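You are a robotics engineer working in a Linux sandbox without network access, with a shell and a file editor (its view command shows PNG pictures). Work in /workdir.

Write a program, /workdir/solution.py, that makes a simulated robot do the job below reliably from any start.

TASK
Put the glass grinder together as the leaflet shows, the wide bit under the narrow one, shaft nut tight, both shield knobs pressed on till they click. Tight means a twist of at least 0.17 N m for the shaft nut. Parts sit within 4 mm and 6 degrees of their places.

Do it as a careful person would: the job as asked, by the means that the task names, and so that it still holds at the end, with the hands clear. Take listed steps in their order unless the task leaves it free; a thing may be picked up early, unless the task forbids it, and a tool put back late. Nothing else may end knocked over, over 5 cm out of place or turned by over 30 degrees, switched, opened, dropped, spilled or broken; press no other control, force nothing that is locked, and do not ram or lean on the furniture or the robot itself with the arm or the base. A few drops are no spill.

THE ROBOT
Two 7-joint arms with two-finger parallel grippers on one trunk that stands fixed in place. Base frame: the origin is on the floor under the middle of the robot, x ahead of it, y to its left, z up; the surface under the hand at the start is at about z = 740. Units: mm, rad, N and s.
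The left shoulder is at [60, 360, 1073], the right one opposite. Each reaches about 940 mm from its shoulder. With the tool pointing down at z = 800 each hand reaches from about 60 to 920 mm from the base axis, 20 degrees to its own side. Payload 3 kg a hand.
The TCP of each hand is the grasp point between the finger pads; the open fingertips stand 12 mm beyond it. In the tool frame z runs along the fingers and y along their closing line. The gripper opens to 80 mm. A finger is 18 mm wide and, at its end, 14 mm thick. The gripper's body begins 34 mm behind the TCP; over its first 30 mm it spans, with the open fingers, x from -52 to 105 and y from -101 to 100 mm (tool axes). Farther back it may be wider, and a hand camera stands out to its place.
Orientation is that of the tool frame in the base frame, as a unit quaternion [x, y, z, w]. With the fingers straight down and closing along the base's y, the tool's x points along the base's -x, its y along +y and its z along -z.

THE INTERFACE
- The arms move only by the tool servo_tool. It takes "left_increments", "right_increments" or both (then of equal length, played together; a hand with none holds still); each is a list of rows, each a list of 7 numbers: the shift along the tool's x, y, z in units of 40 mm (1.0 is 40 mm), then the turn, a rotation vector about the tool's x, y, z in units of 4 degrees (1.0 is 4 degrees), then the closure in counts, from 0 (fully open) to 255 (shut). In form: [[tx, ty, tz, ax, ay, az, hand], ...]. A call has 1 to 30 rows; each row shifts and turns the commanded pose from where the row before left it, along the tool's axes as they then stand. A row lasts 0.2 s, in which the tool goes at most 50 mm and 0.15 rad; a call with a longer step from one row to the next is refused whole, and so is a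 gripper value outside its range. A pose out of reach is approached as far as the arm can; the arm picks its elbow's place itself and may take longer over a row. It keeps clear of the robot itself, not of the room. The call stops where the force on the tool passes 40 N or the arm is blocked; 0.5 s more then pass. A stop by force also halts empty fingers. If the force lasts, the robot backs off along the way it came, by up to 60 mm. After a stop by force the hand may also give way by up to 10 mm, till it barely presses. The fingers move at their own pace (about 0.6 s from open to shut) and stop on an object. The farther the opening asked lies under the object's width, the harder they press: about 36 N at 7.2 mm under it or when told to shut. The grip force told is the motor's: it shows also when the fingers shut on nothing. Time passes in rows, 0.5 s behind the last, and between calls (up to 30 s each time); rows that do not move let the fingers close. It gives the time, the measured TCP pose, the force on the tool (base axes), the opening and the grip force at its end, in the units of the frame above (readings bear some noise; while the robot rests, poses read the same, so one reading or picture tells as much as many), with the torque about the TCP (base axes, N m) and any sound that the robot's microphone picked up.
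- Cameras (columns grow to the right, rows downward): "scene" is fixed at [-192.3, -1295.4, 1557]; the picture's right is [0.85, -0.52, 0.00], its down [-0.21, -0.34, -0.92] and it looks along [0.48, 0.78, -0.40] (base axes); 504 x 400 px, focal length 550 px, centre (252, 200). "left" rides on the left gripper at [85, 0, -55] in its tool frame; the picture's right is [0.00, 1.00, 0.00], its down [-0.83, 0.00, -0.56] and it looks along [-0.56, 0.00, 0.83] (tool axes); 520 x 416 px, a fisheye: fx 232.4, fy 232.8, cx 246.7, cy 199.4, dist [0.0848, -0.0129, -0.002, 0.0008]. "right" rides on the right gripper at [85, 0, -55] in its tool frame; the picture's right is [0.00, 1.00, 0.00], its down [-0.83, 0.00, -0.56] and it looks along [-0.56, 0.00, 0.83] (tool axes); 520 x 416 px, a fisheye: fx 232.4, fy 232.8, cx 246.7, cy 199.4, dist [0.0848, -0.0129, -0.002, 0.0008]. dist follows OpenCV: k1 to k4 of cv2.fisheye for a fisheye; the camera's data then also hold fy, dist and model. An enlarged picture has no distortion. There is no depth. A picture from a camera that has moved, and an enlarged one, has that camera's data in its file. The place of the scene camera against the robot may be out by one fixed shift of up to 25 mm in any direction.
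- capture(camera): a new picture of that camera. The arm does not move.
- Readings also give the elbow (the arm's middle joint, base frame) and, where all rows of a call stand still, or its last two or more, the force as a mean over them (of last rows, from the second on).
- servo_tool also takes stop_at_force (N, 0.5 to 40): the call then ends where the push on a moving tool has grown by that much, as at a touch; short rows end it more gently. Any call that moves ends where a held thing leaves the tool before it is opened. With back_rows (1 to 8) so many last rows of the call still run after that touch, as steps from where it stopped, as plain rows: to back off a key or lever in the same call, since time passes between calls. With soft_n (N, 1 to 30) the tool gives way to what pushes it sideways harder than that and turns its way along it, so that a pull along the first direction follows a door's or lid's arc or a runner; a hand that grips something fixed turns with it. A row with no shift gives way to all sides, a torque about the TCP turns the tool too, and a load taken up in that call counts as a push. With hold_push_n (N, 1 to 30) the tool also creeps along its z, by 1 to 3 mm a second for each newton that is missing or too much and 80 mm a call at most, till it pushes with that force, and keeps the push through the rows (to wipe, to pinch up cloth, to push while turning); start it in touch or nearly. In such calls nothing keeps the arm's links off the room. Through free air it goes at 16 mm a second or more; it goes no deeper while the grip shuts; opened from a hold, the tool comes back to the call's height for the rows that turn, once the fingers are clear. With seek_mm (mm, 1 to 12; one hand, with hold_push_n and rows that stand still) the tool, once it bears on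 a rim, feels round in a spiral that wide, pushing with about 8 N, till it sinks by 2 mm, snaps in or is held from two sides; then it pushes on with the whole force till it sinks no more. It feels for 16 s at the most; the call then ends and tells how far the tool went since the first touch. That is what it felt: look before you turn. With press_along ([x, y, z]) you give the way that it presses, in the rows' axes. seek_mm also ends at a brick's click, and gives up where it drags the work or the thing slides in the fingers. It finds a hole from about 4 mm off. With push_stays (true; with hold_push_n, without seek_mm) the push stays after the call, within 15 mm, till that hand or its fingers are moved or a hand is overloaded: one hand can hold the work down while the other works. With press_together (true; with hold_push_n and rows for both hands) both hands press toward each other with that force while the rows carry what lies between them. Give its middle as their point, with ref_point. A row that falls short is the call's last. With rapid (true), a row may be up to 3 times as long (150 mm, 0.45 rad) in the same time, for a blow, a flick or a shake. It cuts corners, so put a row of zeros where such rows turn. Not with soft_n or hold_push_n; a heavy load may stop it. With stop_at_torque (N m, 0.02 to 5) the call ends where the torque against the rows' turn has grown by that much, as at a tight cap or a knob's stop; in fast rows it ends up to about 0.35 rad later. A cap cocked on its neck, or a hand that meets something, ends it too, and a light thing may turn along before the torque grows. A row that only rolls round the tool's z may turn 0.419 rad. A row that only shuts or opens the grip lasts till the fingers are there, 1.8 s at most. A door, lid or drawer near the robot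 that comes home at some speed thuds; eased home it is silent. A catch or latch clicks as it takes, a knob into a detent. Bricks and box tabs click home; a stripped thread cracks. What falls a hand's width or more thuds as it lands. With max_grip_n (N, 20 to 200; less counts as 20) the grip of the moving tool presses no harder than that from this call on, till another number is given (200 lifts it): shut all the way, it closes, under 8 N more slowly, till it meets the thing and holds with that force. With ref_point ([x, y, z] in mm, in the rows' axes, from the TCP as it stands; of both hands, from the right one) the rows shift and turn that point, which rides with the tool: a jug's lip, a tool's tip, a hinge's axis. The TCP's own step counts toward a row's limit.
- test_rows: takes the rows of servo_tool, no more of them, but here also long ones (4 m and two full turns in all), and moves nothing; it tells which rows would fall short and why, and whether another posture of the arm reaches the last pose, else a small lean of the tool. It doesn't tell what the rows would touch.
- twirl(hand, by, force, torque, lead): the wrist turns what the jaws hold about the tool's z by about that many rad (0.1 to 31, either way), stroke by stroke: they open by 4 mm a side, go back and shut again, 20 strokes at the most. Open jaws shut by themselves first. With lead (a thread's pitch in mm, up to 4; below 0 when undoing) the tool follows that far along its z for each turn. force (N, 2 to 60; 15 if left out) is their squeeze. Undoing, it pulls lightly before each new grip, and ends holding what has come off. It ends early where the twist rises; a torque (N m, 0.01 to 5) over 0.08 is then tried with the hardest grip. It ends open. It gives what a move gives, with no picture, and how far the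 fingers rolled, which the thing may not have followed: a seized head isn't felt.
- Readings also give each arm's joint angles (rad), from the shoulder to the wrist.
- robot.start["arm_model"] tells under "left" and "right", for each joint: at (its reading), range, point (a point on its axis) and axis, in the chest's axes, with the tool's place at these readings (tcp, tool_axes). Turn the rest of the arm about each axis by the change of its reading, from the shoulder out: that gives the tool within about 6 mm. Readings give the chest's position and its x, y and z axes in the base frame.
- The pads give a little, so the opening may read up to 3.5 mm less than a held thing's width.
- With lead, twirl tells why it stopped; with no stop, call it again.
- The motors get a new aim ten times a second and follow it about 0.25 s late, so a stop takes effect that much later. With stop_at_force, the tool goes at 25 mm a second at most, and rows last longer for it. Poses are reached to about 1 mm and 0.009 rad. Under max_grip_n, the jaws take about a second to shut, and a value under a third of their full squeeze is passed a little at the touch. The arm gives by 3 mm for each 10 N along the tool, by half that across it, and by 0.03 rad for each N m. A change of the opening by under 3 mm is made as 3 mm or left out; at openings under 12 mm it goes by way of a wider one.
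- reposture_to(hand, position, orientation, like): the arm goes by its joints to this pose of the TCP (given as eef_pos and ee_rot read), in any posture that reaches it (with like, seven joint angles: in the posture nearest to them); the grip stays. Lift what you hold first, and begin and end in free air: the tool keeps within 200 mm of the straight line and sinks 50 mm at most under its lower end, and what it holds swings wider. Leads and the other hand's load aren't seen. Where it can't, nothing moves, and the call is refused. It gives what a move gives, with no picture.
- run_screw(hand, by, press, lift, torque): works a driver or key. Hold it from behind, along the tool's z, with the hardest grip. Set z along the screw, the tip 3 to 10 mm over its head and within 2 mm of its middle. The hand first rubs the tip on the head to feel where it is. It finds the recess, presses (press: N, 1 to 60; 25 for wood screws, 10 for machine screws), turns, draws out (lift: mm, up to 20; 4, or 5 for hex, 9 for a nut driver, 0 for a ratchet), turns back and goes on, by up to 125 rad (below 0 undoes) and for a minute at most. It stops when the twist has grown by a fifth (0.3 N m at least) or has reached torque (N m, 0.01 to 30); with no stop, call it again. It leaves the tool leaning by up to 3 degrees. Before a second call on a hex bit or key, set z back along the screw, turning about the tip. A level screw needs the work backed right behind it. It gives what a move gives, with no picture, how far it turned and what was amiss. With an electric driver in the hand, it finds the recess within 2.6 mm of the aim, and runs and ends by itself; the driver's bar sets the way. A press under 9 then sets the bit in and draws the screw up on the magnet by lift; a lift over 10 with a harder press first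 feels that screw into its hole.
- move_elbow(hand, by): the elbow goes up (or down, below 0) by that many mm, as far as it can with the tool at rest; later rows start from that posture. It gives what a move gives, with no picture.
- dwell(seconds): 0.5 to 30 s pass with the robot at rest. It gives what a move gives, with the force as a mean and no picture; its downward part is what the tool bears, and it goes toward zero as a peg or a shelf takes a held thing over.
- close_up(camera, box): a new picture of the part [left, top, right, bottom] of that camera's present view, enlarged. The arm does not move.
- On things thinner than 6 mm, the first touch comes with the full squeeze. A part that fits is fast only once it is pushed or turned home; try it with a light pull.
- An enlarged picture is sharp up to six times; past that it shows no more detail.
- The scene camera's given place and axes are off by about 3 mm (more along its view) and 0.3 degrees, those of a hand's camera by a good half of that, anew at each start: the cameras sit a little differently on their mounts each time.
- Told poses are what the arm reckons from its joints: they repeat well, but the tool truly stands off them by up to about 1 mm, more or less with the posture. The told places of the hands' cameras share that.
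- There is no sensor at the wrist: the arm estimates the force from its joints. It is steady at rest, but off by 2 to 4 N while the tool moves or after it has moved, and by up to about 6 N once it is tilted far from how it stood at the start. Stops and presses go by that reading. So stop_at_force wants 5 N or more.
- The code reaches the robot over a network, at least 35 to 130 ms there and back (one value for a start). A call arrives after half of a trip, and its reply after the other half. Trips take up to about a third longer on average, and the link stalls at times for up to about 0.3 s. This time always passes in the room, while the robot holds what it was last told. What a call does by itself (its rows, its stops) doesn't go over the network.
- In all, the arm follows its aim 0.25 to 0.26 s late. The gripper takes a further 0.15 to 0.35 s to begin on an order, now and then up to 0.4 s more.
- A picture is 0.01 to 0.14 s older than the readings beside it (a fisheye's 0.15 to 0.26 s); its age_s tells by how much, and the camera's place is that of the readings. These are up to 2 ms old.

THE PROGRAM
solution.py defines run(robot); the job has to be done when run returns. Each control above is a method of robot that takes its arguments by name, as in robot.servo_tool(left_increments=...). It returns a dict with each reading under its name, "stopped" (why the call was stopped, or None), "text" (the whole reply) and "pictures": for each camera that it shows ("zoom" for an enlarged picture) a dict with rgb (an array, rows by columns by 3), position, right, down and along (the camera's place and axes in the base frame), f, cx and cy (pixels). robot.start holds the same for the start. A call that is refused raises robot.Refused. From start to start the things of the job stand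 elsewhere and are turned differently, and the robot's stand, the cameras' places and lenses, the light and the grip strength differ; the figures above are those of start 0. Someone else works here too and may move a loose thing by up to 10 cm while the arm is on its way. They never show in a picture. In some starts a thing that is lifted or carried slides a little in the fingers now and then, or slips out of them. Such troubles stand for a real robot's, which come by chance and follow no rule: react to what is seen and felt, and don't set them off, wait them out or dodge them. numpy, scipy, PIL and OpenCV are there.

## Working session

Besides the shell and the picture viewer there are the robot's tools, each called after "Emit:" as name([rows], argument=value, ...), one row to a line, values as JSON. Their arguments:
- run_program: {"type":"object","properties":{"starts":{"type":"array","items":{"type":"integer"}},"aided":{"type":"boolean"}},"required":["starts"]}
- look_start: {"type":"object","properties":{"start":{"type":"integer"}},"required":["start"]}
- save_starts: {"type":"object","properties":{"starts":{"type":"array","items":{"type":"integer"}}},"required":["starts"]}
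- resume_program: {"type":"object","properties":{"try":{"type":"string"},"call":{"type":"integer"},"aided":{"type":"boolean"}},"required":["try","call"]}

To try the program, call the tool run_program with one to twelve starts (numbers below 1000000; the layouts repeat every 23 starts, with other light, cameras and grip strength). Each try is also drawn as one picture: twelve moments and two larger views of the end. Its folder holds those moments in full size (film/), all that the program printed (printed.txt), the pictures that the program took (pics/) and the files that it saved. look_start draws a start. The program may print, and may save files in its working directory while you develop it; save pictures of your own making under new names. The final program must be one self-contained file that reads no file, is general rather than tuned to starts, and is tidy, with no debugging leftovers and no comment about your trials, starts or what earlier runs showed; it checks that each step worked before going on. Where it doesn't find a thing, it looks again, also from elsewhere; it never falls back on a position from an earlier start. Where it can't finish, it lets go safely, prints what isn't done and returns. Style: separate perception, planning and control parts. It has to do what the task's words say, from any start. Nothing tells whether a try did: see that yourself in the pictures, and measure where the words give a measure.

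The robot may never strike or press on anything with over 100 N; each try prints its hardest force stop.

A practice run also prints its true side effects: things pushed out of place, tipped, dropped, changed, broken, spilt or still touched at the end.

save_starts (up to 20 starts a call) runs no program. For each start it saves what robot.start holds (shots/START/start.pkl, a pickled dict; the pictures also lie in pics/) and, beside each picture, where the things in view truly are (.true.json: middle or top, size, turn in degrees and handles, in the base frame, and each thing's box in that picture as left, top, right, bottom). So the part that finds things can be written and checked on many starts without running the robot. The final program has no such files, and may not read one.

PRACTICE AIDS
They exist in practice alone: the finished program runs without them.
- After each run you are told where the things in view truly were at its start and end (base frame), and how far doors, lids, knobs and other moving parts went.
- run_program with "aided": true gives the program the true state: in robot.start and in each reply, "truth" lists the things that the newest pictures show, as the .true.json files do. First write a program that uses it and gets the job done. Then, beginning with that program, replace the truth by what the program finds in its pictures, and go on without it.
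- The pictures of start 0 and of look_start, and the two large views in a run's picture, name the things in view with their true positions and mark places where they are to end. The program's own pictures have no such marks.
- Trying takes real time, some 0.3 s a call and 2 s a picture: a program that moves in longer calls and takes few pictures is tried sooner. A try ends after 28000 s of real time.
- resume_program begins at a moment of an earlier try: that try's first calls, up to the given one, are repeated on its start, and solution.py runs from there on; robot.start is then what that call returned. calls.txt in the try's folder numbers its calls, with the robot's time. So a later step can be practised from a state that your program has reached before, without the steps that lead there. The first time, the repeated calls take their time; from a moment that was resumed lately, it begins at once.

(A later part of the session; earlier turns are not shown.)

```bash
cd /workdir; cat src/geom.py src/parts.py
```

```text
import contextlib
import functools
import itertools
import math
from dataclasses import dataclass, field

import cv2
import numpy as np
from scipy.spatial import ConvexHull
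from scipy.spatial.transform import Rotation

# ======================================================================
# GEOMETRY: poses are 4 x 4 matrices in mm; angles are in degrees
# ======================================================================

X, Y, Z = np.eye(3)
SAME = np.eye(4)
SIDES = (-1, 1)


def shift(x=0.0, y=0.0, z=0.0):
    pose = SAME.copy()
    pose[:3, 3] = x, y, z
    return pose


def turn(axis, degrees):
    pose = SAME.copy()
    pose[:3, :3] = cv2.Rodrigues(np.asarray(axis, float) * math.radians(degrees))[0]
    return pose


def frame(rotation, origin):
    pose = SAME.copy()
    pose[:3, :3], pose[:3, 3] = rotation, origin
    return pose


def inverse(pose):
    return frame(pose[:3, :3].T, -pose[:3, :3].T @ pose[:3, 3])


def moved(pose, offset):
    return frame(pose[:3, :3], pose[:3, 3] + offset)


def carry(pose, points):
    return np.asarray(points, float) @ pose[:3, :3].T + pose[:3, 3]


def dot(a, b):
    return np.einsum("...i,...i", a, b)


def cross(a, b):
    return a[..., [1, 2, 0]] * b[..., [2, 0, 1]] - a[..., [2, 0, 1]] * b[..., [1, 2, 0]]


def unit(vectors):
    vectors = np.asarray(vectors, float)
    return vectors / (np.sqrt(dot(vectors, vectors))[..., None] + 1e-12)


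def length(vector):
    return math.hypot(*vector)


def rotvec(rotation):
    return Rotation.from_matrix(rotation).as_rotvec()


def nudged(pose, step, about):
    """The pose shifted by step[:3] and turned by the rotation vector step[3:] about a point."""
    rotation = cv2.Rodrigues(np.asarray(step[3:], float))[0]
    return frame(rotation @ pose[:3, :3], about + rotation @ (pose[:3, 3] - about) + step[:3])


def angle_of(cosine):
    return math.degrees(math.acos(min(max(cosine, -1.0), 1.0)))


def angle_between(a, b):
    return angle_of(np.dot(a, b) / (length(a) * length(b) + 1e-12))


def gap(a, b):
    """Distance and angle between two poses."""
    return length(a[:3, 3] - b[:3, 3]), angle_of(((a[:3, :3] * b[:3, :3]).sum() - 1) / 2)


def between(a, b, share):
    rotation = a[:3, :3] @ cv2.Rodrigues(rotvec(a[:3, :3].T @ b[:3, :3]) * share)[0]
    return frame(rotation, a[:3, 3] + share * (b[:3, 3] - a[:3, 3]))


def heading(vector):
    return math.degrees(math.atan2(vector[1], vector[0]))


def flat_pose(x, y, z, yaw):
    return shift(x, y, z) @ turn(Z, yaw)


def levelled(pose, z):
    return flat_pose(*pose[:2, 3], z, heading(pose[:3, 0]))


def ring(count):
    """Level unit vectors, evenly spread."""
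    angles = (np.arange(count) + 0.5) * 2 * math.pi / count
    return np.stack([np.cos(angles), np.sin(angles), 0 * angles], 1)


class Shape:
    """A rigid body of boxes and turned pieces: its edges for the cameras, its bulk for the planner."""

    def __init__(self, spacing):
        self.spacing = spacing
        self.boxes = np.zeros((0, 2, 3))
        self.rods = np.zeros((0, 5))
        self.skin = np.zeros((0, 3))
        # Edge samples: point, tangent, the two face normals, radius, side of a round flank, weight.
        self.edges = np.zeros((0, 15))

    def _add_edges(self, points, tangent, first, second, radius=0.0, side=0.0, weight=1.0):
        rows = np.zeros((len(points), 15))
        rows[:, 0:3], rows[:, 3:6], rows[:, 6:9], rows[:, 9:12] = points, tangent, first, second
        rows[:, 12:] = radius, side, weight
        if weight > 0:
            self.edges = np.vstack([self.edges, rows])

    def line(self, a, b, first, second, radius=0.0, side=0.0, weight=1.0):
        """A straight edge between two faces with the given normals."""
        way = np.subtract(b, a)
        count = max(2, round(length(way) / self.spacing))
        points = a + np.outer((np.arange(count) + 0.5) / count, way)
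        self._add_edges(points, unit(way), first, second, radius, side, weight)
        return self

    def circle(self, radius, z, first=(0, 1), second=(-1, 0), at=(0, 0), weight=1.0):
        """A round edge between two faces, whose normals are given as (outward, upward)."""
        out = ring(max(12, round(2 * math.pi * radius / self.spacing)))
        self._add_edges(out * radius + (*at, z), np.cross(Z, out), out * first[0] + Z * first[1],
                        out * second[0] + Z * second[1], weight=weight)
        return self

    def box(self, xs, ys, zs, rounding=0.0, weight=1.0, foot=0.5):
        """A box between the given bounds; foot weighs the edges on which it stands."""
        bounds = np.sort(np.array([xs, ys, zs], float), axis=1).T
        self.boxes = np.vstack([self.boxes, [bounds]])
        for axis, si, sj in itertools.product(range(3), (0, 1), (0, 1)):
            i, j = (axis + 1) % 3, (axis + 2) % 3
            first, second = np.eye(3)[i] * (2 * si - 1), np.eye(3)[j] * (2 * sj - 1)
            a, b = ends = bounds.copy()
            ends[:, i], ends[:, j] = bounds[si, i], bounds[sj, j]
            self.skin = np.vstack([self.skin, np.linspace(a, b, math.ceil(length(b - a) / (2 * self.spacing)) + 1)])
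            inward, along = -rounding * (first + second), rounding * np.eye(3)[axis]
            share = foot if first[2] + second[2] < 0 else 1.0
            self.line(a + inward + along, b + inward - along, first, second, rounding, 0, weight * share)
        return self

    def turned(self, profile, at=(0, 0), weight=1.0, foot=0.5):
        """A body of revolution; the profile of (radius, z) runs outward, upward and then inward."""
        profile = np.array(profile, float)
        steps = np.diff(profile, axis=0)
        normals = unit(np.stack([steps[:, 1], -steps[:, 0]], 1))
        for k in range(1, len(profile) - 1):
            share = foot if profile[k, 1] == profile[:, 1].min() else 1.0
            if np.cross((*steps[k - 1], 0), (*steps[k], 0))[2] < 0:
                share *= 0.5
            self.circle(*profile[k], normals[k - 1], normals[k], at, weight * share)
        for (r0, z0), (r1, z1) in zip(profile[:-1], profile[1:]):
            if z1 <= z0:
                continue
            self.rods = np.vstack([self.rods, [*at, min(r0, r1), z0, z1]])
            for side in (-1, 1) if r0 == r1 else ():
                self.line((*at, z0), (*at, z1), 0, 0, r0, side, weight)
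            for radius, z in np.linspace((r0, z0), (r1, z1), math.ceil((z1 - z0) / (6 * self.spacing)) + 1):
                self.skin = np.vstack([self.skin, ring(16) * radius + (*at, z)])
        return self

    def joined(self, other, offset):
        """Adds another body, shifted."""
        self.boxes = np.vstack([self.boxes, other.boxes + offset])
        self.rods = np.vstack([self.rods, other.rods + (*offset[:2], 0, offset[2], offset[2])])
        self.skin = np.vstack([self.skin, other.skin + offset])
        self.edges = np.vstack([self.edges, other.edges + (*offset, *[0] * 12)])
        return self

    def bounds(self):
        return np.array([self.skin.min(0), self.skin.max(0)])

    def centre(self):
        return self.bounds.mean(0)

    def radius(self):
        return length(self.bounds[1] - self.bounds[0]) / 2

    def corners(self):
        """The corners of its convex hull."""
        return self.skin[ConvexHull(self.skin).vertices]

    def cases(self):
        """The bounds of its boxes and of its rods."""
        radii = self.rods[:, 2:3]
        low, high = (np.hstack([self.rods[:, :2] + side * radii, self.rods[:, end, None]]) for side, end in ((-1, 3), (1, 4)))
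        return np.vstack([self.boxes, np.stack([low, high], 1)])

    def pieces(self):
        """The eight corners of each of these cases."""
        picks = np.array(list(itertools.product((0, 1), repeat=3)))
        return self.cases[:, picks, np.arange(3)]

    def distance(self, points, margin=np.inf):
        """How far each point (own frame) is from the body, up to a margin; negative inside."""
        near = ((self.cases[:, 0] < points.max(0) + margin) & (self.cases[:, 1] > points.min(0) - margin)).all(1)
        boxes, rods = self.boxes[near[:len(self.boxes)]], self.rods[near[len(self.boxes):]]
        x, y, z = points.T[:, None]
        gaps, least = [], np.full(len(points), margin)
        if len(boxes):
            low, high = boxes.transpose(1, 2, 0)[..., None]
            gaps.append([np.maximum(low[k] - values, values - high[k]) for k, values in enumerate((x, y, z))])
        if len(rods):
            u, v, radius, low, high = rods.T[..., None]
            gaps.append([np.sqrt((x - u) ** 2 + (y - v) ** 2) - radius, np.maximum(low - z, z - high)])
        for beyond in gaps:
            outside = np.sqrt(sum(np.maximum(each, 0) ** 2 for each in beyond))
            least = np.minimum(least, (outside + np.minimum(functools.reduce(np.maximum, beyond), 0)).min(0))
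        return least

    def near(self, points, margin):
        """Those of the points (own frame) that lie within a margin of its bounds."""
        inside = abs(points - self.centre) < self.bounds[1] - self.centre + margin
        return points[inside[:, 0] & inside[:, 1] & inside[:, 2]]

    def hides(self, points, eye, lead=2.0):
        """For each point (own frame): does this body stand between it and the eye, the eye's own case left aside?"""
        hidden = np.zeros(len(points), bool)
        if not len(points):
            return hidden
        near = ((self.cases[:, 0] < np.maximum(points.max(0), eye))
                & (self.cases[:, 1] > np.minimum(points.min(0), eye))).all(1)
        boxes, rods = self.boxes[near[:len(self.boxes)]], self.rods[near[len(self.boxes):]]
        rays = eye - points
        far = np.sqrt(dot(rays, rays))
        start, way = points.T[:, None], (rays.T / far + 1e-9)[:, None]
        if len(boxes):
            a, b = ((boxes[:, end].T[..., None] + inset - start) / way for end, inset in ((0, 0.45), (1, -0.45)))
            enter, leave = np.minimum(a, b).max(0), np.maximum(a, b).min(0)
            hidden |= (np.maximum(enter, lead) < np.minimum(leave, far - 28)).any(0)
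        if len(rods):
            u, v, radius, low, high = rods.T[..., None]
            x, y, slope = start[0] - u, start[1] - v, way[0] ** 2 + way[1] ** 2
            middle = -(x * way[0] + y * way[1]) / slope
            half = np.sqrt(np.maximum(middle ** 2 - (x * x + y * y - (radius - 0.3) ** 2) / slope, 0))
            a, b = (low - start[2]) / way[2], (high - start[2]) / way[2]
            enter, leave = np.maximum(middle - half, np.minimum(a, b)), np.minimum(middle + half, np.maximum(a, b))
            hidden |= (np.maximum(enter, lead) < np.minimum(leave, far - 28)).any(0)
        return hidden

    def outline(self, eye, most):
        """Edge samples in sight of the eye (own frame): points, outward ways, weights, which are contours."""
        edges = self.edges[::math.ceil(len(self.edges) / (2.5 * most)) | 1]
        look = unit(eye - edges[:, :3])
        first, second = dot(edges[:, 6:9], look), dot(edges[:, 9:12], look)
        facing = (edges[:, 13] != 0) | (np.maximum(first, second) > 0.05)
        edges, look, contour = edges[facing], look[facing], np.minimum(first, second)[facing] < 0.05
        point, tangent, ridge = edges[:, :3], edges[:, 3:6], unit(edges[:, 6:9] + edges[:, 9:12])
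        radius, side, weight = edges[:, 12:].T
        sideways = cross(tangent, look)
        slant = np.sqrt(dot(sideways, sideways)) + 1e-9
        sideways /= slant[:, None]
        outward = sideways * np.where(side != 0, side, np.where(dot(sideways, ridge) < 0, -1, 1))[:, None]
        sine = np.minimum(radius / (slant * length(eye - self.centre)), 1)[:, None]
        grazing = outward * np.sqrt(1 - sine ** 2) + cross(sideways, tangent) * sine
        point = point + radius[:, None] * np.where(contour[:, None], grazing, ridge)
        weight = weight * np.where(contour, 1.0, 0.6 / (1 + 2 * radius) ** 2) * np.minimum(3 * slant, 1)
        keep = np.flatnonzero(weight > 0.04)
        keep = keep[~self.hides(point[keep], eye)]
        return point[keep], outward[keep], weight[keep], contour[keep]


def clearance(shape, pose, other, other_pose, cap):
    """The gap between two bodies, up to cap; negative where they overlap."""
    if length(carry(pose, shape.centre) - carry(other_pose, other.centre)) > shape.radius + other.radius + cap:
        return cap
    relative = inverse(pose) @ other_pose
    least = cap
    for body, points in ((shape, carry(relative, other.skin)), (other, carry(inverse(relative), shape.skin))):
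        points = body.near(points, max(least, 0.0))
        if len(points):
            least = min(least, body.distance(points, max(least, 0.0)).min())
    return least
from geom import *

# ======================================================================
# THE KIT: each part's frame lies under its middle, upright as assembled
# ======================================================================

TABLE = 740.0
DECK = 70.0


def housing_shape():
    """Origin under the shaft; the long slot is at the back, toward +y."""
    shape = Shape(2.5).box((-120, 120), (-90, 100), (0, DECK), 3, foot=0.3)
    shape.turned([(0, DECK), (6.4, DECK), (6.4, 85), (4, 85), (4, 149.2), (3.2, 150), (0, 150)])
    for a in SIDES:
        shape.turned([(0, DECK), (10.3, DECK), (10.3, 92), (7.6, 92), (6.3, 90.7), (6.3, DECK)], (107 * a, 0))
        shape.box((-84, 84), (90 + 1.85 * a, 90 + 5.4 * a), (DECK, 84), 1.5)
        for b in SIDES:
            shape.box((102 * a + 1.85 * b, 102 * a + 5.4 * b), (18, 82), (DECK, 84), 1.5)
            shape.box((90.8 * a, 95.8 * a), (55 * b, 75 * b), (DECK, 77), 1.8)
            shape.box((68 * a, 88 * a), (75.8 * b, 80.8 * b), (DECK, 77), 1.8)
    return shape


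def tray_shape():
    shape = Shape(2.0).box((-90, 90), (-75, 75), (0, 4), 0.3, weight=0.3)
    shape.turned([(0, 4), (11, 4), (11, 14), (7.35, 14), (7.35, 4)])
    for a in SIDES:
        shape.box((87 * a, 90 * a), (-75, 75), (4, 24), 0.3, foot=0)
        shape.box((-87, 87), (72 * a, 75 * a), (4, 24), 0.3, foot=0)
        for b in SIDES:
            shape.turned([(0, 4), (5.5, 4), (5.5, 24), (3, 24), (3, 29.2), (2.2, 30), (0, 30)], (68 * a, 52 * b))
            shape.box((-15.6, 15.6), (23 * a + 8.6 * b, 23 * a + 11.6 * b), (4, 10), 1)
            shape.box((12.6 * b, 15.6 * b), (23 * a - 8.6, 23 * a + 8.6), (4, 10), 1)
    return shape


def grid_shape():
    """The rib runs along its +x edge, the notch is in its -x edge."""
    shape = Shape(2.0).box((-28.5, 40.5), (-75, 75), (0, 5), weight=0).box((40.5, 44.5), (-75, 75), (0, 17), 1)
    for z, normal, weight in ((0, -Z, 0.5), (5, Z, 1.0)):
        shape.line((-28.5, -35, z), (-28.5, 35, z), normal, -X, weight=weight)
        for a in SIDES:
            shape.line((-44.5, 75 * a, z), (40.5, 75 * a, z), normal, a * Y, weight=weight)
            shape.line((-44.5, 35 * a, z), (-28.5, 35 * a, z), normal, -a * Y, weight=weight)
            shape.line((-44.5, 35 * a, 0.8 * z), (-44.5, 75 * a, 0.8 * z), normal, -X, weight=weight)
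    for a in SIDES:
        shape.box((-44.5, -28.5), (35 * a, 75 * a), (0, 5), weight=0)
        shape.circle(3.5, 4, at=(23, 52 * a), weight=2).circle(3.25, 4, at=(-5, 52 * a), weight=2)
    return shape


def shield_shape():
    shape = Shape(2.5).box((-120, 120), (-40, 40), (0, 4)).box((-30, 30), (-6, 6), (4, 20), 1.5)
    for a in SIDES:
        shape.circle(4, 4, at=(107 * a, 0))
    return shape


def ring_shape(radius, height, edge, bore, lead_in, bands=()):
    shape = Shape(1.2).turned([(bore, 0), (radius - edge, 0), (radius, edge), (radius, height - edge),
                               (radius - edge, height), (bore, height)], foot=1)
    for z, up in ((0, -1), (height, 1)):
        shape.circle(bore + lead_in, z, (0, up), (-1, 0), weight=0.7).circle(bore, z - up * lead_in, (0, up), (-1, 0))
    for z in bands:
        shape.circle(radius, z, (1, 0.01), (1, -0.01), weight=0.5)
    return shape


def knob_shape():
    shape = Shape(1.2).turned([(0, 0), (10, 0), (10, 12), (7.5, 14), (0, 14)], foot=1)
    return shape.circle(3.2, 0, (0, -1), (-1, 0), weight=2)


def block_shape(x, y, z, rounding):
    return Shape(1.5).box((-x / 2, x / 2), (-y / 2, y / 2), (0, z), rounding, foot=1)


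def fence_shape():
    shape = Shape(1.5).box((-55, 55), (-6, 6), (7, 24), 1, foot=1)
    for a in SIDES:
        shape.turned([(0, 0), (2.75, 0), (2.75, 7), (0, 7)], (40 * a, 0))
    return shape


def post_shape():
    return Shape(1.5).turned([(0, 0), (6, 0), (6, 112), (9, 112), (9, 116), (3, 116), (3, 127.2), (2.2, 128), (0, 128)])


def board_shape():
    """Origin between the two cups for the posts."""
    shape = Shape(3.0).box((-149, 30), (-52, 177), (0, 14), 1.5)
    for a in SIDES:
        shape.turned([(0, 14), (11, 14), (11, 28), (7.5, 28), (7.5, 14)], (0, 27.5 * a))
        shape.box((-20, 20), (105 + 25 * a, 111 + 25 * a), (14, 25), 1)
    return shape


def rack_shape():
    shape = Shape(2.5).box((-48.5, 48.5), (-66.5, 66.5), (0, 12), 1.5)
    for slot, a in itertools.product((-45, 0, 45), SIDES):
        shape.box((-43, 43), (slot + 2 * a, slot + 8 * a), (12, 28), 1)
    return shape


@functools.lru_cache(None)
def hand_shape(opening):
    """The gripper in the tool's frame, with its camera and the wrist behind it."""
    shape = Shape(3.0)
    for a in SIDES:
        for half, inner, outer, zs in ((9, 0, 14, (-6, 12)), (10, 4, 21, (-16, -6)), (10.5, 9, 26.5, (-34, -16))):
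            shape.box((-half, half), (a * (opening / 2 + inner), a * (opening / 2 + outer)), zs, weight=0)
    for xs, half, zs in (((-21, 21), 101, (-52, -34)), ((-26, 26), 104, (-75, -52)), ((-33, 33), 104, (-115, -75)),
                         ((-52, -24), 18, (-82, -45)), ((71, 106), 14, (-82, -48)), ((26, 80), 6, (-98, -64)),
                         ((-47, 47), 90, (-160, -112))):
        shape.box(xs, (-half, half), zs, weight=0)
    return shape.turned([(0, -260), (50, -260), (50, -160), (0, -160)], weight=0)


@dataclass
class Pinch:
    """A face by which a part can be held: its frame closes along y; half is its extent along x and z."""
    pose: np.ndarray
    width: float
    half: tuple
    cost: float = 0.0


@dataclass(eq=False)
class Kind:
    """What is known about one sort of thing: twins are turns that leave it the same, lies how it can rest."""
    name: str
    shape: Shape
    colour: str
    twins: list = field(default_factory=lambda: [np.eye(4)])
    lies: list = field(default_factory=lambda: [np.eye(4)])
    pinches: list = field(default_factory=list)
    is_round: bool = False
    bears: bool = False
    coloured: float = 0.6

    @property
    def can_be_set_down(self):
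        return self.shape.radius < 30

    def about_centre(self, rotation):
        return shift(*self.shape.centre) @ rotation @ shift(*-self.shape.centre)

    def symmetries(self):
        spins = [turn(Z, angle) for angle in range(0, 360, 15 if self.is_round else 360)]
        return np.array([self.about_centre(spin @ twin) for twin in self.twins for spin in spins])

    def gap(self, a, b):
        """Distance and angle between two poses, as far as they can be told apart."""
        distance = length(carry(a, self.shape.centre) - carry(b, self.shape.centre))
        if self.is_round:
            return distance, min(angle_between((a @ twin)[:3, 2], b[:3, 2]) for twin in self.twins)
        return distance, min(gap(a @ twin, b)[1] for twin in self.twins)

    def resting(self, rotation, x, y, z):
        """Its pose with the given turn, its middle over (x, y) and its lowest point at z."""
        middle = carry(rotation, self.shape.centre)
        return moved(rotation, (x - middle[0], y - middle[1], z - carry(rotation, self.shape.corners)[:, 2].min()))


ROUND_ABOUT, OVER, ON_BACK, ON_END = turn(Z, 180), turn(X, 180), turn(X, 90), turn(Y, 90)
BOX_TWINS = [SAME, ROUND_ABOUT, OVER, turn(Y, 180)]
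ACROSS = turn(Z, 90)


def round_kind(name, shape, colour, twins, lies):
    width, _, height = shape.bounds[1] - shape.bounds[0]
    pinch = Pinch(shift(0, 0, height / 2), round(width + 0.2), (0, height / 2 - 0.5))
    return Kind(name, shape, colour, twins, lies, [pinch], True)


def block_kind(name, colour, x, y, z, rounding):
    middle = shift(0, 0, z / 2)
    pinches = [Pinch(middle, y, (x / 2, z / 2)), Pinch(middle @ ACROSS, x, (y / 2, z / 2)),
               Pinch(middle @ ON_BACK, z, (x / 2, y / 2))]
    return Kind(name, block_shape(x, y, z, rounding), colour, BOX_TWINS, [SAME, ON_BACK, ON_END],
                [pinch for pinch in pinches if pinch.width < 70])


LEAFLET = Kind("leaflet", Shape(6).box((0, 4), (-210, 210), (0, 297), foot=1), "white", lies=[turn(Y, 30)])
HOUSING = Kind("housing", housing_shape(), "teal", bears=True)
BOARD = Kind("board", board_shape(), "wood", bears=True)
RACK = Kind("rack", rack_shape(), "wood", [SAME, ROUND_ABOUT], bears=True)
TRAY = Kind("water tray", tray_shape(), "white", [SAME, ROUND_ABOUT], bears=True, pinches=[
    Pinch(shift(0, 73.5, 14), 3, (60, 10)), Pinch(shift(88.5, 0, 14) @ ACROSS, 3, (45, 10))])
GRID = Kind("work grid", grid_shape(), "grey", bears=True, pinches=[Pinch(shift(42.5, 0, 11) @ ACROSS, 4, (75, 6))])
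SHIELD = Kind("eye shield", shield_shape(), "grey", [SAME, ROUND_ABOUT], bears=True, pinches=[
    Pinch(shift(0, 0, 12), 12, (30, 8)), Pinch(shift(0, 0, 12) @ ACROSS, 60, (6, 8), 1.5)])
SEAL = round_kind("shaft seal", ring_shape(12, 8, 0.9, 4.15, 0.1), "red", [SAME, OVER], [SAME, ON_BACK])
WIDE_BIT = round_kind("wide bit", ring_shape(12.55, 25, 0.5, 4.2, 1, (4, 21)), "brass", [SAME, OVER], [SAME, ON_BACK])
NARROW_BIT = round_kind("narrow bit", ring_shape(8.5, 20, 0.5, 4.2, 1, (7, 13)), "brass", [SAME, OVER], [SAME, ON_BACK])
NUT = round_kind("shaft nut", ring_shape(12.4, 12, 0.2, 4.2, 0.1), "black", [SAME, OVER], [SAME, ON_BACK])
KNOB = round_kind("shield knob", knob_shape(), "black", [SAME], [SAME, ON_BACK, OVER])
POST = Kind("shield post", post_shape(), "grey", lies=[SAME, turn(X, 88.5)], is_round=True,
            pinches=[Pinch(shift(0, 0, 60), 12, (0, 50))])
FILLER = block_kind("filler block", "blue", 24, 16, 25, 1)
SPONGE = block_kind("wick sponge", "yellow", 24, 16, 42, 1.5)
WIDE_GUARD = block_kind("wide guard", "yellow", 160, 3, 85, 0.5)
NARROW_GUARD = block_kind("narrow guard", "yellow", 56, 3, 85, 0.5)
FENCE = Kind("fence", fence_shape(), "orange", [SAME, ROUND_ABOUT], [SAME, ON_BACK, OVER], [
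    Pinch(shift(0, 0, 15.5), 12, (55, 8.5)), Pinch(shift(0, 0, 15.5) @ ON_BACK, 17, (36, 6))])

# The holders, and what stands in them when the kit is laid out.
LOADS = {BOARD: [(POST, (0, 27.5, 14)), (POST, (0, -27.5, 14))],
         RACK: [(WIDE_GUARD, (0, -45, 12)), (NARROW_GUARD, (0, 0, 12)), (NARROW_GUARD, (0, 45, 12))]}


def loaded(holder, colour):
    shape = Shape(holder.shape.spacing).joined(holder.shape, np.zeros(3))
    for kind, offset in LOADS[holder]:
        shape.joined(kind.shape, np.array(offset))
    return Kind(holder.name, shape, colour, coloured=0.3)


@dataclass(eq=False)
class Step:
    """A part's seat in the housing's frame.

    It begins to engage entry mm above the seat and is let go drop mm above it. Its mates are the earlier
    steps whose parts take it, each with the place where they meet.
    """
    name: str
    kind: Kind
    seat: np.ndarray
    entry: float
    mates: list = field(default_factory=list)
    drop: float = 0.0
    screwed: bool = False
    clicks: bool = False


def leaflet_steps():
    """The leaflet's steps, in its order."""
    tray = Step("water tray", TRAY, shift(0, 0, DECK), 15)
    grids = [Step("work grid", GRID, turn(Z, 90 - 90 * a) @ shift(45, 0, 94), 6, [(tray, (68 * a, 52 * b)) for b in SIDES])
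             for a in SIDES]
    posts = [Step("shield post", POST, shift(107 * a, 0, DECK), 22) for a in SIDES]
    pins = [(post, (107 * a, 0)) for a, post in zip(SIDES, posts)]
    return [
        tray,
        Step("shaft seal", SEAL, shift(0, 0, 85), 65, drop=21),
        Step("filler block", FILLER, shift(0, -23, 74), 6, [(tray, (12 * a, -23)) for a in SIDES]),
        Step("wick sponge", SPONGE, shift(0, 23, 74), 6, [(tray, (12 * a, 23)) for a in SIDES]),
        Step("wide bit", WIDE_BIT, shift(0, 0, 93), 57),
        Step("narrow bit", NARROW_BIT, shift(0, 0, 118), 32),
        Step("shaft nut", NUT, shift(0, 0, 138), 12, screwed=True),
        *grids,
        Step("fence", FENCE, shift(0, -52, 92), 7, [(grid, (40 * a, -52)) for a, grid in zip(SIDES, grids)]),
        Step("wide guard", WIDE_GUARD, shift(0, 90, DECK), 14),
        *[Step("narrow guard", NARROW_GUARD, shift(102 * a, 50, DECK) @ ACROSS, 14) for a in SIDES],
        *posts,
        Step("eye shield", SHIELD, shift(0, 0, 186), 12, pins),
        *[Step("shield knob", KNOB, shift(*place, 190), 8, [(post, place)], clicks=True) for post, place in pins]]


@dataclass(eq=False)
class Thing:
    """One piece of the kit, where it is thought to be, and the pictures that show it there."""
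    kind: Kind
    pose: np.ndarray
    views: list = field(default_factory=list)

    @property
    def centre(self):
        return carry(self.pose, self.kind.shape.centre)

    @property
    def body(self):
        return self.kind.shape, self.pose
```

```bash
cd /workdir; cat src/vision.py
```

```text
from parts import *

# ======================================================================
# PERCEPTION: pictures, and fitting known shapes to them
# ======================================================================

NOMINAL_MOUNT = shift(85, 0, -55) @ turn(Y, -34.25) @ turn(Z, 90)
TABLE_TINT = np.array([1.0, 0.685, 0.54])
# Ranges of hue (degrees) and saturation after white balance.
COLOURS = {"table": (13, 25, 0.29, 0.64), "red": (-20, 11.5, 0.6, 2), "orange": (11.5, 27, 0.63, 2),
           "yellow": (29, 65, 0.65, 2), "brass": (22, 58, 0.64, 2), "wood": (24.5, 48, 0.36, 0.8),
           "blue": (202, 255, 0.3, 2), "teal": (140, 202, 0.25, 2), "grey": (-99, 400, -1, 0.28)}
LEVELS = np.arange(256, dtype=np.float32)
PLAY_DOWN_SHADE = np.eye(3) - 0.4 / 3


def ramp(values, middle, width):
    return np.clip((values - middle) / width + 0.5, 0, 1)


def sample(image, pixels):
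    """An image's values at an array of (column, row) points."""
    flat = pixels.reshape(len(pixels), -1, 2).astype(np.float32)
    return cv2.remap(image, flat, None, cv2.INTER_LINEAR).reshape(pixels.shape[:-1] + image.shape[2:])


def tones(rgb):
    """A picture in log channels, with brightness played down against colour."""
    return cv2.transform(cv2.LUT(rgb, np.log(LEVELS + 20)), PLAY_DOWN_SHADE)


def gradients(image):
    return cv2.Scharr(image, -1, 1, 0, scale=1 / 32), cv2.Scharr(image, -1, 0, 1, scale=1 / 32)


class Camera:
    """A hand's camera: its lens, its place on the tool and its white balance."""

    def __init__(self, picture):
        self.matrix = np.array([[picture["f"], 0, picture["cx"]], [0, picture["fy"], picture["cy"]], [0, 0, 1]])
        self.distortion = np.array(picture["dist"], float)
        self.size = np.array(picture["rgb"].shape[1::-1])
        self.mount = NOMINAL_MOUNT.copy()
        self.gain = np.ones(3)

    def box(self, tool, centre, radius):
        """The part of the fisheye picture that shows a ball."""
        point = carry(inverse(tool @ self.mount), centre)
        point[2] = max(point[2], 1.0)
        middle = cv2.fisheye.distortPoints((point[:2] / point[2])[None, None], self.matrix, self.distortion)[0, 0]
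        half = np.clip(self.matrix[0, 0] * math.atan2(radius, length(point)), 54, 150)
        middle = np.clip(middle, half, self.size - half)
        return [int(value) for value in (*(middle - half), *(middle + half))]

    def balance(self, views):
        """Sets the white balance by the table top."""
        pixels = np.vstack([view.rgb[::8, ::8].reshape(-1, 3) for view in views]).astype(np.float32)
        hue, saturation, _ = cv2.cvtColor(pixels[None], cv2.COLOR_RGB2HSV)[0].T
        table = pixels[(hue < 26) & (saturation > 0.3) & (saturation < 0.7)]
        gain = TABLE_TINT / np.median(table / table[:, :1], axis=0)
        self.gain = gain / gain.max()


class View:
    """An enlarged picture, with the pose and the opening of the hand that took it."""

    def __init__(self, picture, position, opening, camera):
        axes = Rotation.from_matrix(np.stack([picture["right"], picture["down"], picture["along"]], 1)).as_matrix()
        self.tool = frame(axes @ NOMINAL_MOUNT[:3, :3].T, position)
        self.hand = (hand_shape(round(opening)), self.tool)
        self.camera, self.rgb = camera, np.ascontiguousarray(picture["rgb"], np.uint8)
        self.focal, self.middle = picture["f"], np.array([picture["cx"], picture["cy"]]) - 0.5
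        self.size = np.array(self.rgb.shape[1::-1])

    @property
    def pose(self):
        return self.tool @ self.camera.mount

    @property
    def eye(self):
        return self.pose[:3, 3]

    def project(self, points):
        local = carry(inverse(self.pose), points)
        return local[..., :2] / np.maximum(local[..., 2:], 1.0) * self.focal + self.middle

    def shows(self, pixels, border=4):
        return (np.minimum(pixels, self.size - 1 - pixels) > border).all(-1)

    def scale(self, point):
        """Pixels to the millimetre at a point."""
        return self.focal / max(carry(inverse(self.pose), point)[2], 1.0)

    @functools.lru_cache(5)
    def slopes(self):
        """Gradients of the tones along the columns and along the rows."""
        return gradients(cv2.GaussianBlur(tones(self.rgb), (0, 0), 0.9))

    @functools.lru_cache(5)
    def mask(self, colour):
        """How much each pixel has the named colour, from 0 to 1."""
        image = cv2.transform(cv2.GaussianBlur(self.rgb, (0, 0), 0.7), np.diag(self.camera.gain))
        hue, saturation, value = cv2.split(cv2.cvtColor(image, cv2.COLOR_RGB2HSV_FULL))
        hues, depths = (LEVELS * 360 / 256 + 40) % 360 - 40, LEVELS / 255
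        lights = LEVELS / float(np.median(value[::8, ::8]) + 5)
        if colour == "black":
            dim = cv2.LUT(value, ramp(-lights, -0.95, 0.3)) * cv2.LUT(saturation, ramp(-depths, -0.3, 0.1))
            return np.maximum(cv2.LUT(value, ramp(-lights, -0.3, 0.15)), dim)
        if colour == "white":
            return cv2.LUT(value, ramp(lights, 0.85, 0.3)) * cv2.LUT(saturation, ramp(-depths, -0.22, 0.08))
        low, high, pale, deep = COLOURS[colour]
        return (cv2.LUT(hue, ramp(hues, low, 3) * ramp(-hues, -high, 3)) * cv2.LUT(value, ramp(depths, 0.07, 0.06))
                * cv2.LUT(saturation, ramp(depths, pale, 0.08) * ramp(-depths, -deep, 0.08)))

    def uncovered(self, pieces):
        """A mask of the pixels that show neither the fingers nor any of some convex pieces, given by their corners."""
        mask = np.ones(self.rgb.shape[:2], np.float32)
        pieces = np.vstack([carry(self.tool, self.hand[0].pieces[:6]), *pieces])
        ahead = (carry(inverse(self.pose), pieces)[..., 2] > 10).all(1)
        for corners in np.clip(self.project(pieces[ahead]), -4000, 4000).round().astype(np.int32):
            cv2.fillConvexPoly(mask, cv2.convexHull(corners), 0.0)
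        return mask

    def in_the_way(self, blockers, centre, radius):
        """Those of the bodies, and the hand itself, that may hide a ball."""
        way, found = self.eye - centre, [self.hand]
        for shape, pose in blockers:
            offset = carry(pose, shape.centre) - centre
            if length(offset - way * min(max(offset @ way / (way @ way), 0), 1)) < shape.radius + radius:
                found.append((shape, pose))
        return found

    def unhidden(self, points, blockers):
        free, eye = self.shows(self.project(points)), self.eye
        for shape, pose in blockers:
            own = inverse(pose)
            free[free] = ~shape.hides(carry(own, points[free]), carry(own, eye), 1.0)
        return free

    def outline(self, shape, pose, blockers, most):
        """A body's edges as seen here: points, outward ways, weights, which are contours; and the share in sight."""
        points, outward, weights, contour = shape.outline(carry(inverse(pose), self.eye), most)
        points, outward = carry(pose, points), outward @ pose[:3, :3].T
        free = self.unhidden(points, blockers)
        return points[free], outward[free], weights[free], contour[free], weights[free].sum() / (weights.sum() + 1e-9)

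    def normals(self, points, outward):
        """Where edges lie in the picture, their outward normals there, and how these shift as the edges move."""
        pose = self.pose
        local, out = (points - pose[:3, 3]) @ pose[:3, :3], outward @ pose[:3, :3]
        normals = unit(out[:, :2])
        flat = local[:, :2] / local[:, 2:]
        pull = np.column_stack([normals, -(normals * flat).sum(1)]) * self.focal / local[:, 2:]
        return flat * self.focal + self.middle, normals, pull @ pose[:3, :3].T

    def nearest_edges(self, pixels, normals, reach):
        """For each pixel: how far along its normal the likeliest edge lies, and how much that edge stands out."""
        side = 5
        steps = np.arange(-reach - side, reach + side + 1, dtype=np.float32)
        normals, pixels = normals.astype(np.float32), pixels.astype(np.float32)
        probes = pixels[:, None] + steps[:, None] * normals[:, None]
        aside = (normals[:, ::-1] * np.float32([-2, 2]))[:, None]
        columns, rows = (sample(slope, probes - aside) + sample(slope, probes) + sample(slope, probes + aside)
                         for slope in self.slopes())
        cosine, sine = normals[:, None, :1] / 3, normals[:, None, 1:] / 3
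        across, along = (np.sqrt(np.einsum("ijk,ijk->ij", slope, slope))
                         for slope in (columns * cosine + rows * sine, rows * cosine - columns * sine))
        inner = across[:, side:-side]
        strength = inner - np.minimum(across[:, :-2 * side], across[:, 2 * side:])
        peaks = ((inner >= across[:, side - 1:-side - 1]) & (inner > across[:, side + 1:1 - side])
                 & (inner > 2 * along[:, side:-side]) & (strength > 0.008))
        merit = np.sqrt(peaks * strength) * np.exp(-0.5 * (steps[side:-side] / (0.6 * reach)) ** 2)
        index, best = np.arange(len(pixels)), merit.argmax(1)
        before, peak, after = (across[index, best + side + k] for k in (-1, 0, 1))
        offsets = steps[best + side] + np.clip(0.5 * (before - after) / (before - 2 * peak + after - 1e-9), -0.5, 0.5)
        return offsets, (strength * peaks)[index, best]

    def responses(self, colour, centre, radius, step):
        """Maps around a ball for a search in steps: edges in 8 ways, the colour's slope, their corner and scale."""
        scale, middle = self.scale(centre), self.project(centre)
        half = 1.5 * radius * scale + 10
        left, top = np.clip(middle - half, 0, self.size - 24).astype(int)
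        right, bottom = np.clip(middle + half, (left + 24, top + 24), self.size).astype(int)
        factor = min(1.0, 1.5 / (step * scale))
        image, mask = (cv2.resize(whole, None, fx=factor, fy=factor, interpolation=cv2.INTER_AREA) for whole in
                       (tones(self.rgb[top:bottom, left:right]), self.mask(colour)[top:bottom, left:right]))
        columns, rows = gradients(cv2.GaussianBlur(image, (0, 0), 0.7))
        xx, xy, yy = (np.einsum("ijk,ijk->ij", a, b) for a, b in ((columns, columns), (columns, rows), (rows, rows)))
        energy = [np.sqrt(abs(xx + yy + (xx - yy) * math.cos(k * math.pi / 4) + 2 * xy * math.sin(k * math.pi / 4)) / 2)
                  for k in range(8)]
        edges = [np.maximum(energy[k] - 1.5 * energy[(k + 4) % 8], 0) for k in range(8)]
        blur = max(0.6, 0.6 * step * scale * factor)
        edges = np.array([cv2.GaussianBlur(edge / (edge + 0.045), (0, 0), blur) for edge in edges])
        return edges, gradients(cv2.GaussianBlur(mask, (0, 0), 1.3 * blur) * 3.3 * blur), (left, top), factor


def balanced(weights, normals):
    """Weights that sum to 1, in which the few edges that run across the rest count for more."""
    spread = normals.T @ (normals * weights[:, None]) / weights.sum() + 0.08 * np.eye(2)
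    weights = weights * (normals @ np.linalg.inv(spread) * normals).sum(1)
    return weights / weights.sum()


class Tracing:
    """A body's edges as one picture should show them, kept in the body's frame while its pose is fitted."""

    def __init__(self, shape, pose, view, blockers):
        self.view, self.radius = view, shape.radius
        hiding = view.in_the_way(blockers, carry(pose, shape.centre), shape.radius)
        points, outward, self.weights, self.contour, self.share = view.outline(shape, pose, hiding, 150 + 2 * shape.radius)
        self.points, self.outward = carry(inverse(pose), points), outward @ pose[:3, :3]
        self.scale = view.scale(carry(pose, shape.centre))

    def __bool__(self):
        return len(self.points) >= 4

    def terms(self, pose, reach):
        """What the picture says about a pose: edge points, their shift per mm, their misses (mm) and weights."""
        points = carry(pose, self.points)
        pixels, normals, pull = self.view.normals(points, self.outward @ pose[:3, :3].T)
        span = max(2, round(reach * self.scale))
        offsets, strength = self.view.nearest_edges(pixels, normals, span)
        # The samples of one picture share their errors, so together they count for a few only.
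        worth = min(1.0, (8 + self.radius / 4) / self.weights.sum()) / (0.1 + 0.25 / self.scale) ** 2
        weights = worth * self.weights * strength / (strength + 0.025) / (1 + (offsets / (0.35 * span)) ** 2)
        return points, pull / self.scale, offsets / self.scale, weights


def belief(shifts, turns, axes=np.eye(3)):
    """The information matrix of a pose that is known to so many mm and degrees along the given axes."""
    basis = np.kron(np.eye(2), axes)
    return basis @ np.diag(1 / np.array([*shifts, *np.radians(turns)]) ** 2) @ basis.T


FREE = belief((15, 15, 15), (20, 20, 20))
LEVEL = belief((15, 15, 0.7), (0.1, 0.1, 20))


def deviation(pose, reference, centre):
    turned = cv2.Rodrigues(pose[:3, :3] @ reference[:3, :3].T)[0][:, 0]
    return np.hstack([carry(pose, centre) - carry(reference, centre), turned])


def fit(shape, start, views, blockers, trust, reaches, riders=()):
    """Moves a body from a first guess till its edges meet those in the pictures; reaches are in mm.

    Riders are further bodies, with their poses in the first one's frame, that move with it.
    """
    pose, traced, group = start, None, [(shape, SAME), *riders]
    for reach in reaches:
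        if traced is None or gap(pose, traced)[0] > 2.5 or gap(pose, traced)[1] > 1.5:
            traced, bodies = pose, [(member, pose @ own) for member, own in group]
            tracings = [(Tracing(*body, view, [*blockers, *bodies[:k], *bodies[k + 1:]]), group[k][1])
                        for view in views for k, body in enumerate(bodies)]
        centre = carry(pose, shape.centre)
        normal, right = trust.copy(), -trust @ deviation(pose, start, shape.centre)
        for tracing, own in tracings:
            if tracing:
                points, pull, misses, weights = tracing.terms(pose @ own, reach)
                rows = np.hstack([pull, cross(points - centre, pull)])
                normal += rows.T @ (rows * weights[:, None])
                right += rows.T @ (weights * misses)
        pose = nudged(pose, np.linalg.solve(normal, right), centre)
    return pose


def agreement(kind, pose, views, blockers):
    """How well the pictures bear out a pose, from 0 to 1, by its edges and by its colour ending at them."""
    met, coloured, seen, rim = 0.0, 0.0, 0.0, 0.0
    for view in views:
        tracing = Tracing(kind.shape, pose, view, blockers)
        if not tracing:
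            continue
        pixels, normals, _ = view.normals(carry(pose, tracing.points), tracing.outward @ pose[:3, :3].T)
        slack = 0.6 + 0.3 * tracing.scale
        offsets, strength = view.nearest_edges(pixels, normals, max(2, round(2 * slack)))
        weights = tracing.share * balanced(tracing.weights, normals)
        met += weights @ (ramp(strength, 0.018, 0.02) * np.exp(-0.5 * (offsets / slack) ** 2))
        inside, outside = (sample(view.mask(kind.colour), pixels + side * normals * (tracing.scale + 1)) for side in SIDES)
        coloured += (weights * tracing.contour) @ (inside * (1 - 0.7 * outside))
        seen, rim = seen + tracing.share, rim + weights @ tracing.contour
    return met / max(seen, 0.35 * len(views)) * (0.3 + 0.7 * min(1.0, coloured / (rim + 1e-9) / kind.coloured))


def scan(kind, poses, offsets, views, blockers, step):
    """A coarse score for each of the poses at each of the offsets."""
    scores, seen = np.zeros((len(poses), len(offsets))), np.zeros((len(poses), 1))
    centre, reach = carry(poses[0], kind.shape.centre), np.linalg.norm(offsets, axis=1).max()
    for view in views:
        edges, slopes, corner, factor = view.responses(kind.colour, centre, kind.shape.radius + reach, step)
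        height, width = edges.shape[1:]
        hiding = view.in_the_way(blockers, centre, kind.shape.radius)
        own = inverse(view.pose)
        moves = (own[:3, :3] @ offsets.T).astype(np.float32)[:, :, None]
        focal, (left, top) = np.float32(view.focal * factor), np.float32((view.middle + 0.5 - corner) * factor)
        for k, pose in enumerate(poses):
            points, outward, weights, contour, share = view.outline(kind.shape, pose, hiding, 50 + kind.shape.radius / 2)
            if len(points) < 4:
                continue
            normals = view.normals(points, outward)[1].astype(np.float32)
            ways = np.round(np.arctan2(normals[:, 1], normals[:, 0]) * 8 / math.pi).astype(np.int32) % 8
            x, y, z = carry(own, points).T.astype(np.float32)[:, None] + moves
            cell = (np.clip(y / z * focal + top, 0, height - 1).astype(np.int32) * width
                    + np.clip(x / z * focal + left, 0, width - 1).astype(np.int32))
            fall = np.clip(-slopes[0].take(cell) * normals[:, 0] - slopes[1].take(cell) * normals[:, 1], -0.3, 1.0)
            weights = balanced(weights, normals).astype(np.float32)
            scores[k] += share * (edges.take(cell + ways * height * width) @ weights + 0.7 * fall @ (weights * contour))
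            seen[k] += share
    return scores / np.maximum(seen, 0.35 * len(views))


def patch(radius, step, *axes):
    """Offsets that fill a disc or a ball spanned by the axes."""
    ticks = np.arange(-math.ceil(radius / step), math.ceil(radius / step) + 1) * step
    grid = np.array(list(itertools.product(ticks, repeat=len(axes))))
    return grid[np.linalg.norm(grid, axis=1) <= radius + step / 2] @ np.array(axes)


def search(kind, poses, offsets, views, blockers, step, trust, tries):
    """The best of the poses and offsets, fitted to the pictures, and its agreement."""
    scores = scan(kind, poses, offsets, views, blockers, step)
    tried, best = [], (0.0, poses[0])
    for flat_index in np.argsort(-scores, axis=None)[:200]:
        k, j = divmod(flat_index, len(offsets))
        guess = moved(poses[k], offsets[j])
        apart = [kind.gap(guess, other) for other in tried]
        if any(distance < 2.2 * step and math.radians(angle) * kind.shape.radius < 3 * step for distance, angle in apart):
            continue
        if len(tried) == tries or (tried and scores[k, j] < 0.7 * scores.max()):
            break
        tried.append(guess)
        pose = fit(kind.shape, guess, views, blockers, trust, np.geomspace(1.5 * step, 0.7, 6))
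        best = max(best, (agreement(kind, pose, views, blockers), pose), key=lambda found: found[0])
    return best[1], best[0]


def calibrate(camera, thing, views, blockers):
    """Finds the camera's true place on the tool from a thing seen all round, and the thing's pose with it."""
    shape, start = thing.kind.shape, thing.pose
    trust = np.zeros((12, 12))
    trust[:6, :6], trust[6:, 6:] = belief((2, 2, 2), (0.25, 0.25, 0.25)), LEVEL
    guesses = [start @ turn(Z, yaw) for yaw in (-1.2, 0, 1.2)]
    loose = belief((3, 3, 2), (0.4, 0.4, 1))
    seen = [search(thing.kind, guesses, patch(12, 1.2, X, Y), [view], blockers, 1.2, loose, 3)[0] for view in views]
    for reach in (1.2, 1.5, 1.2, 1.0, 0.8, 0.7):
        normal = trust.copy()
        right = -trust @ np.hstack([deviation(camera.mount, NOMINAL_MOUNT, 0 * Z),
                                    deviation(thing.pose, start, shape.centre)])
        for view, pose in zip(views, seen):
            tracing, axes = Tracing(shape, pose, view, blockers), view.tool[:3, :3]
            if tracing:
                points, pull, misses, weights = tracing.terms(pose, reach)
                rows = np.hstack([-pull @ axes, -cross(points - view.eye, pull) @ axes,
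                                  pull, cross(points - thing.centre, pull)])
                normal += rows.T @ (rows * weights[:, None])
                right += rows.T @ (weights * (misses + rows[:, 6:] @ deviation(pose, thing.pose, shape.centre)))
        step = np.linalg.solve(normal, right)
        camera.mount = nudged(camera.mount, step[:6], camera.mount[:3, 3])
        thing.pose = nudged(thing.pose, step[6:], thing.centre)
        seen = [thing.pose] * len(views)


@functools.lru_cache(None)
def lying_turns(kind, step):
    """The turns in which a thing can rest on a level top, so close that its rim moves by about two steps."""
    count = 4 * math.ceil(2 * math.pi * kind.shape.radius / (2 * step) / 4)
    turns = []
    for lie in kind.lies:
        kept = []
        for yaw in np.arange(count) * 360 / count:
            pose = turn(Z, yaw) @ lie
            if kept and kind.gap(pose, kept[0])[1] < 1.0:
                break
            kept.append(pose)
        turns += kept
    return turns
```

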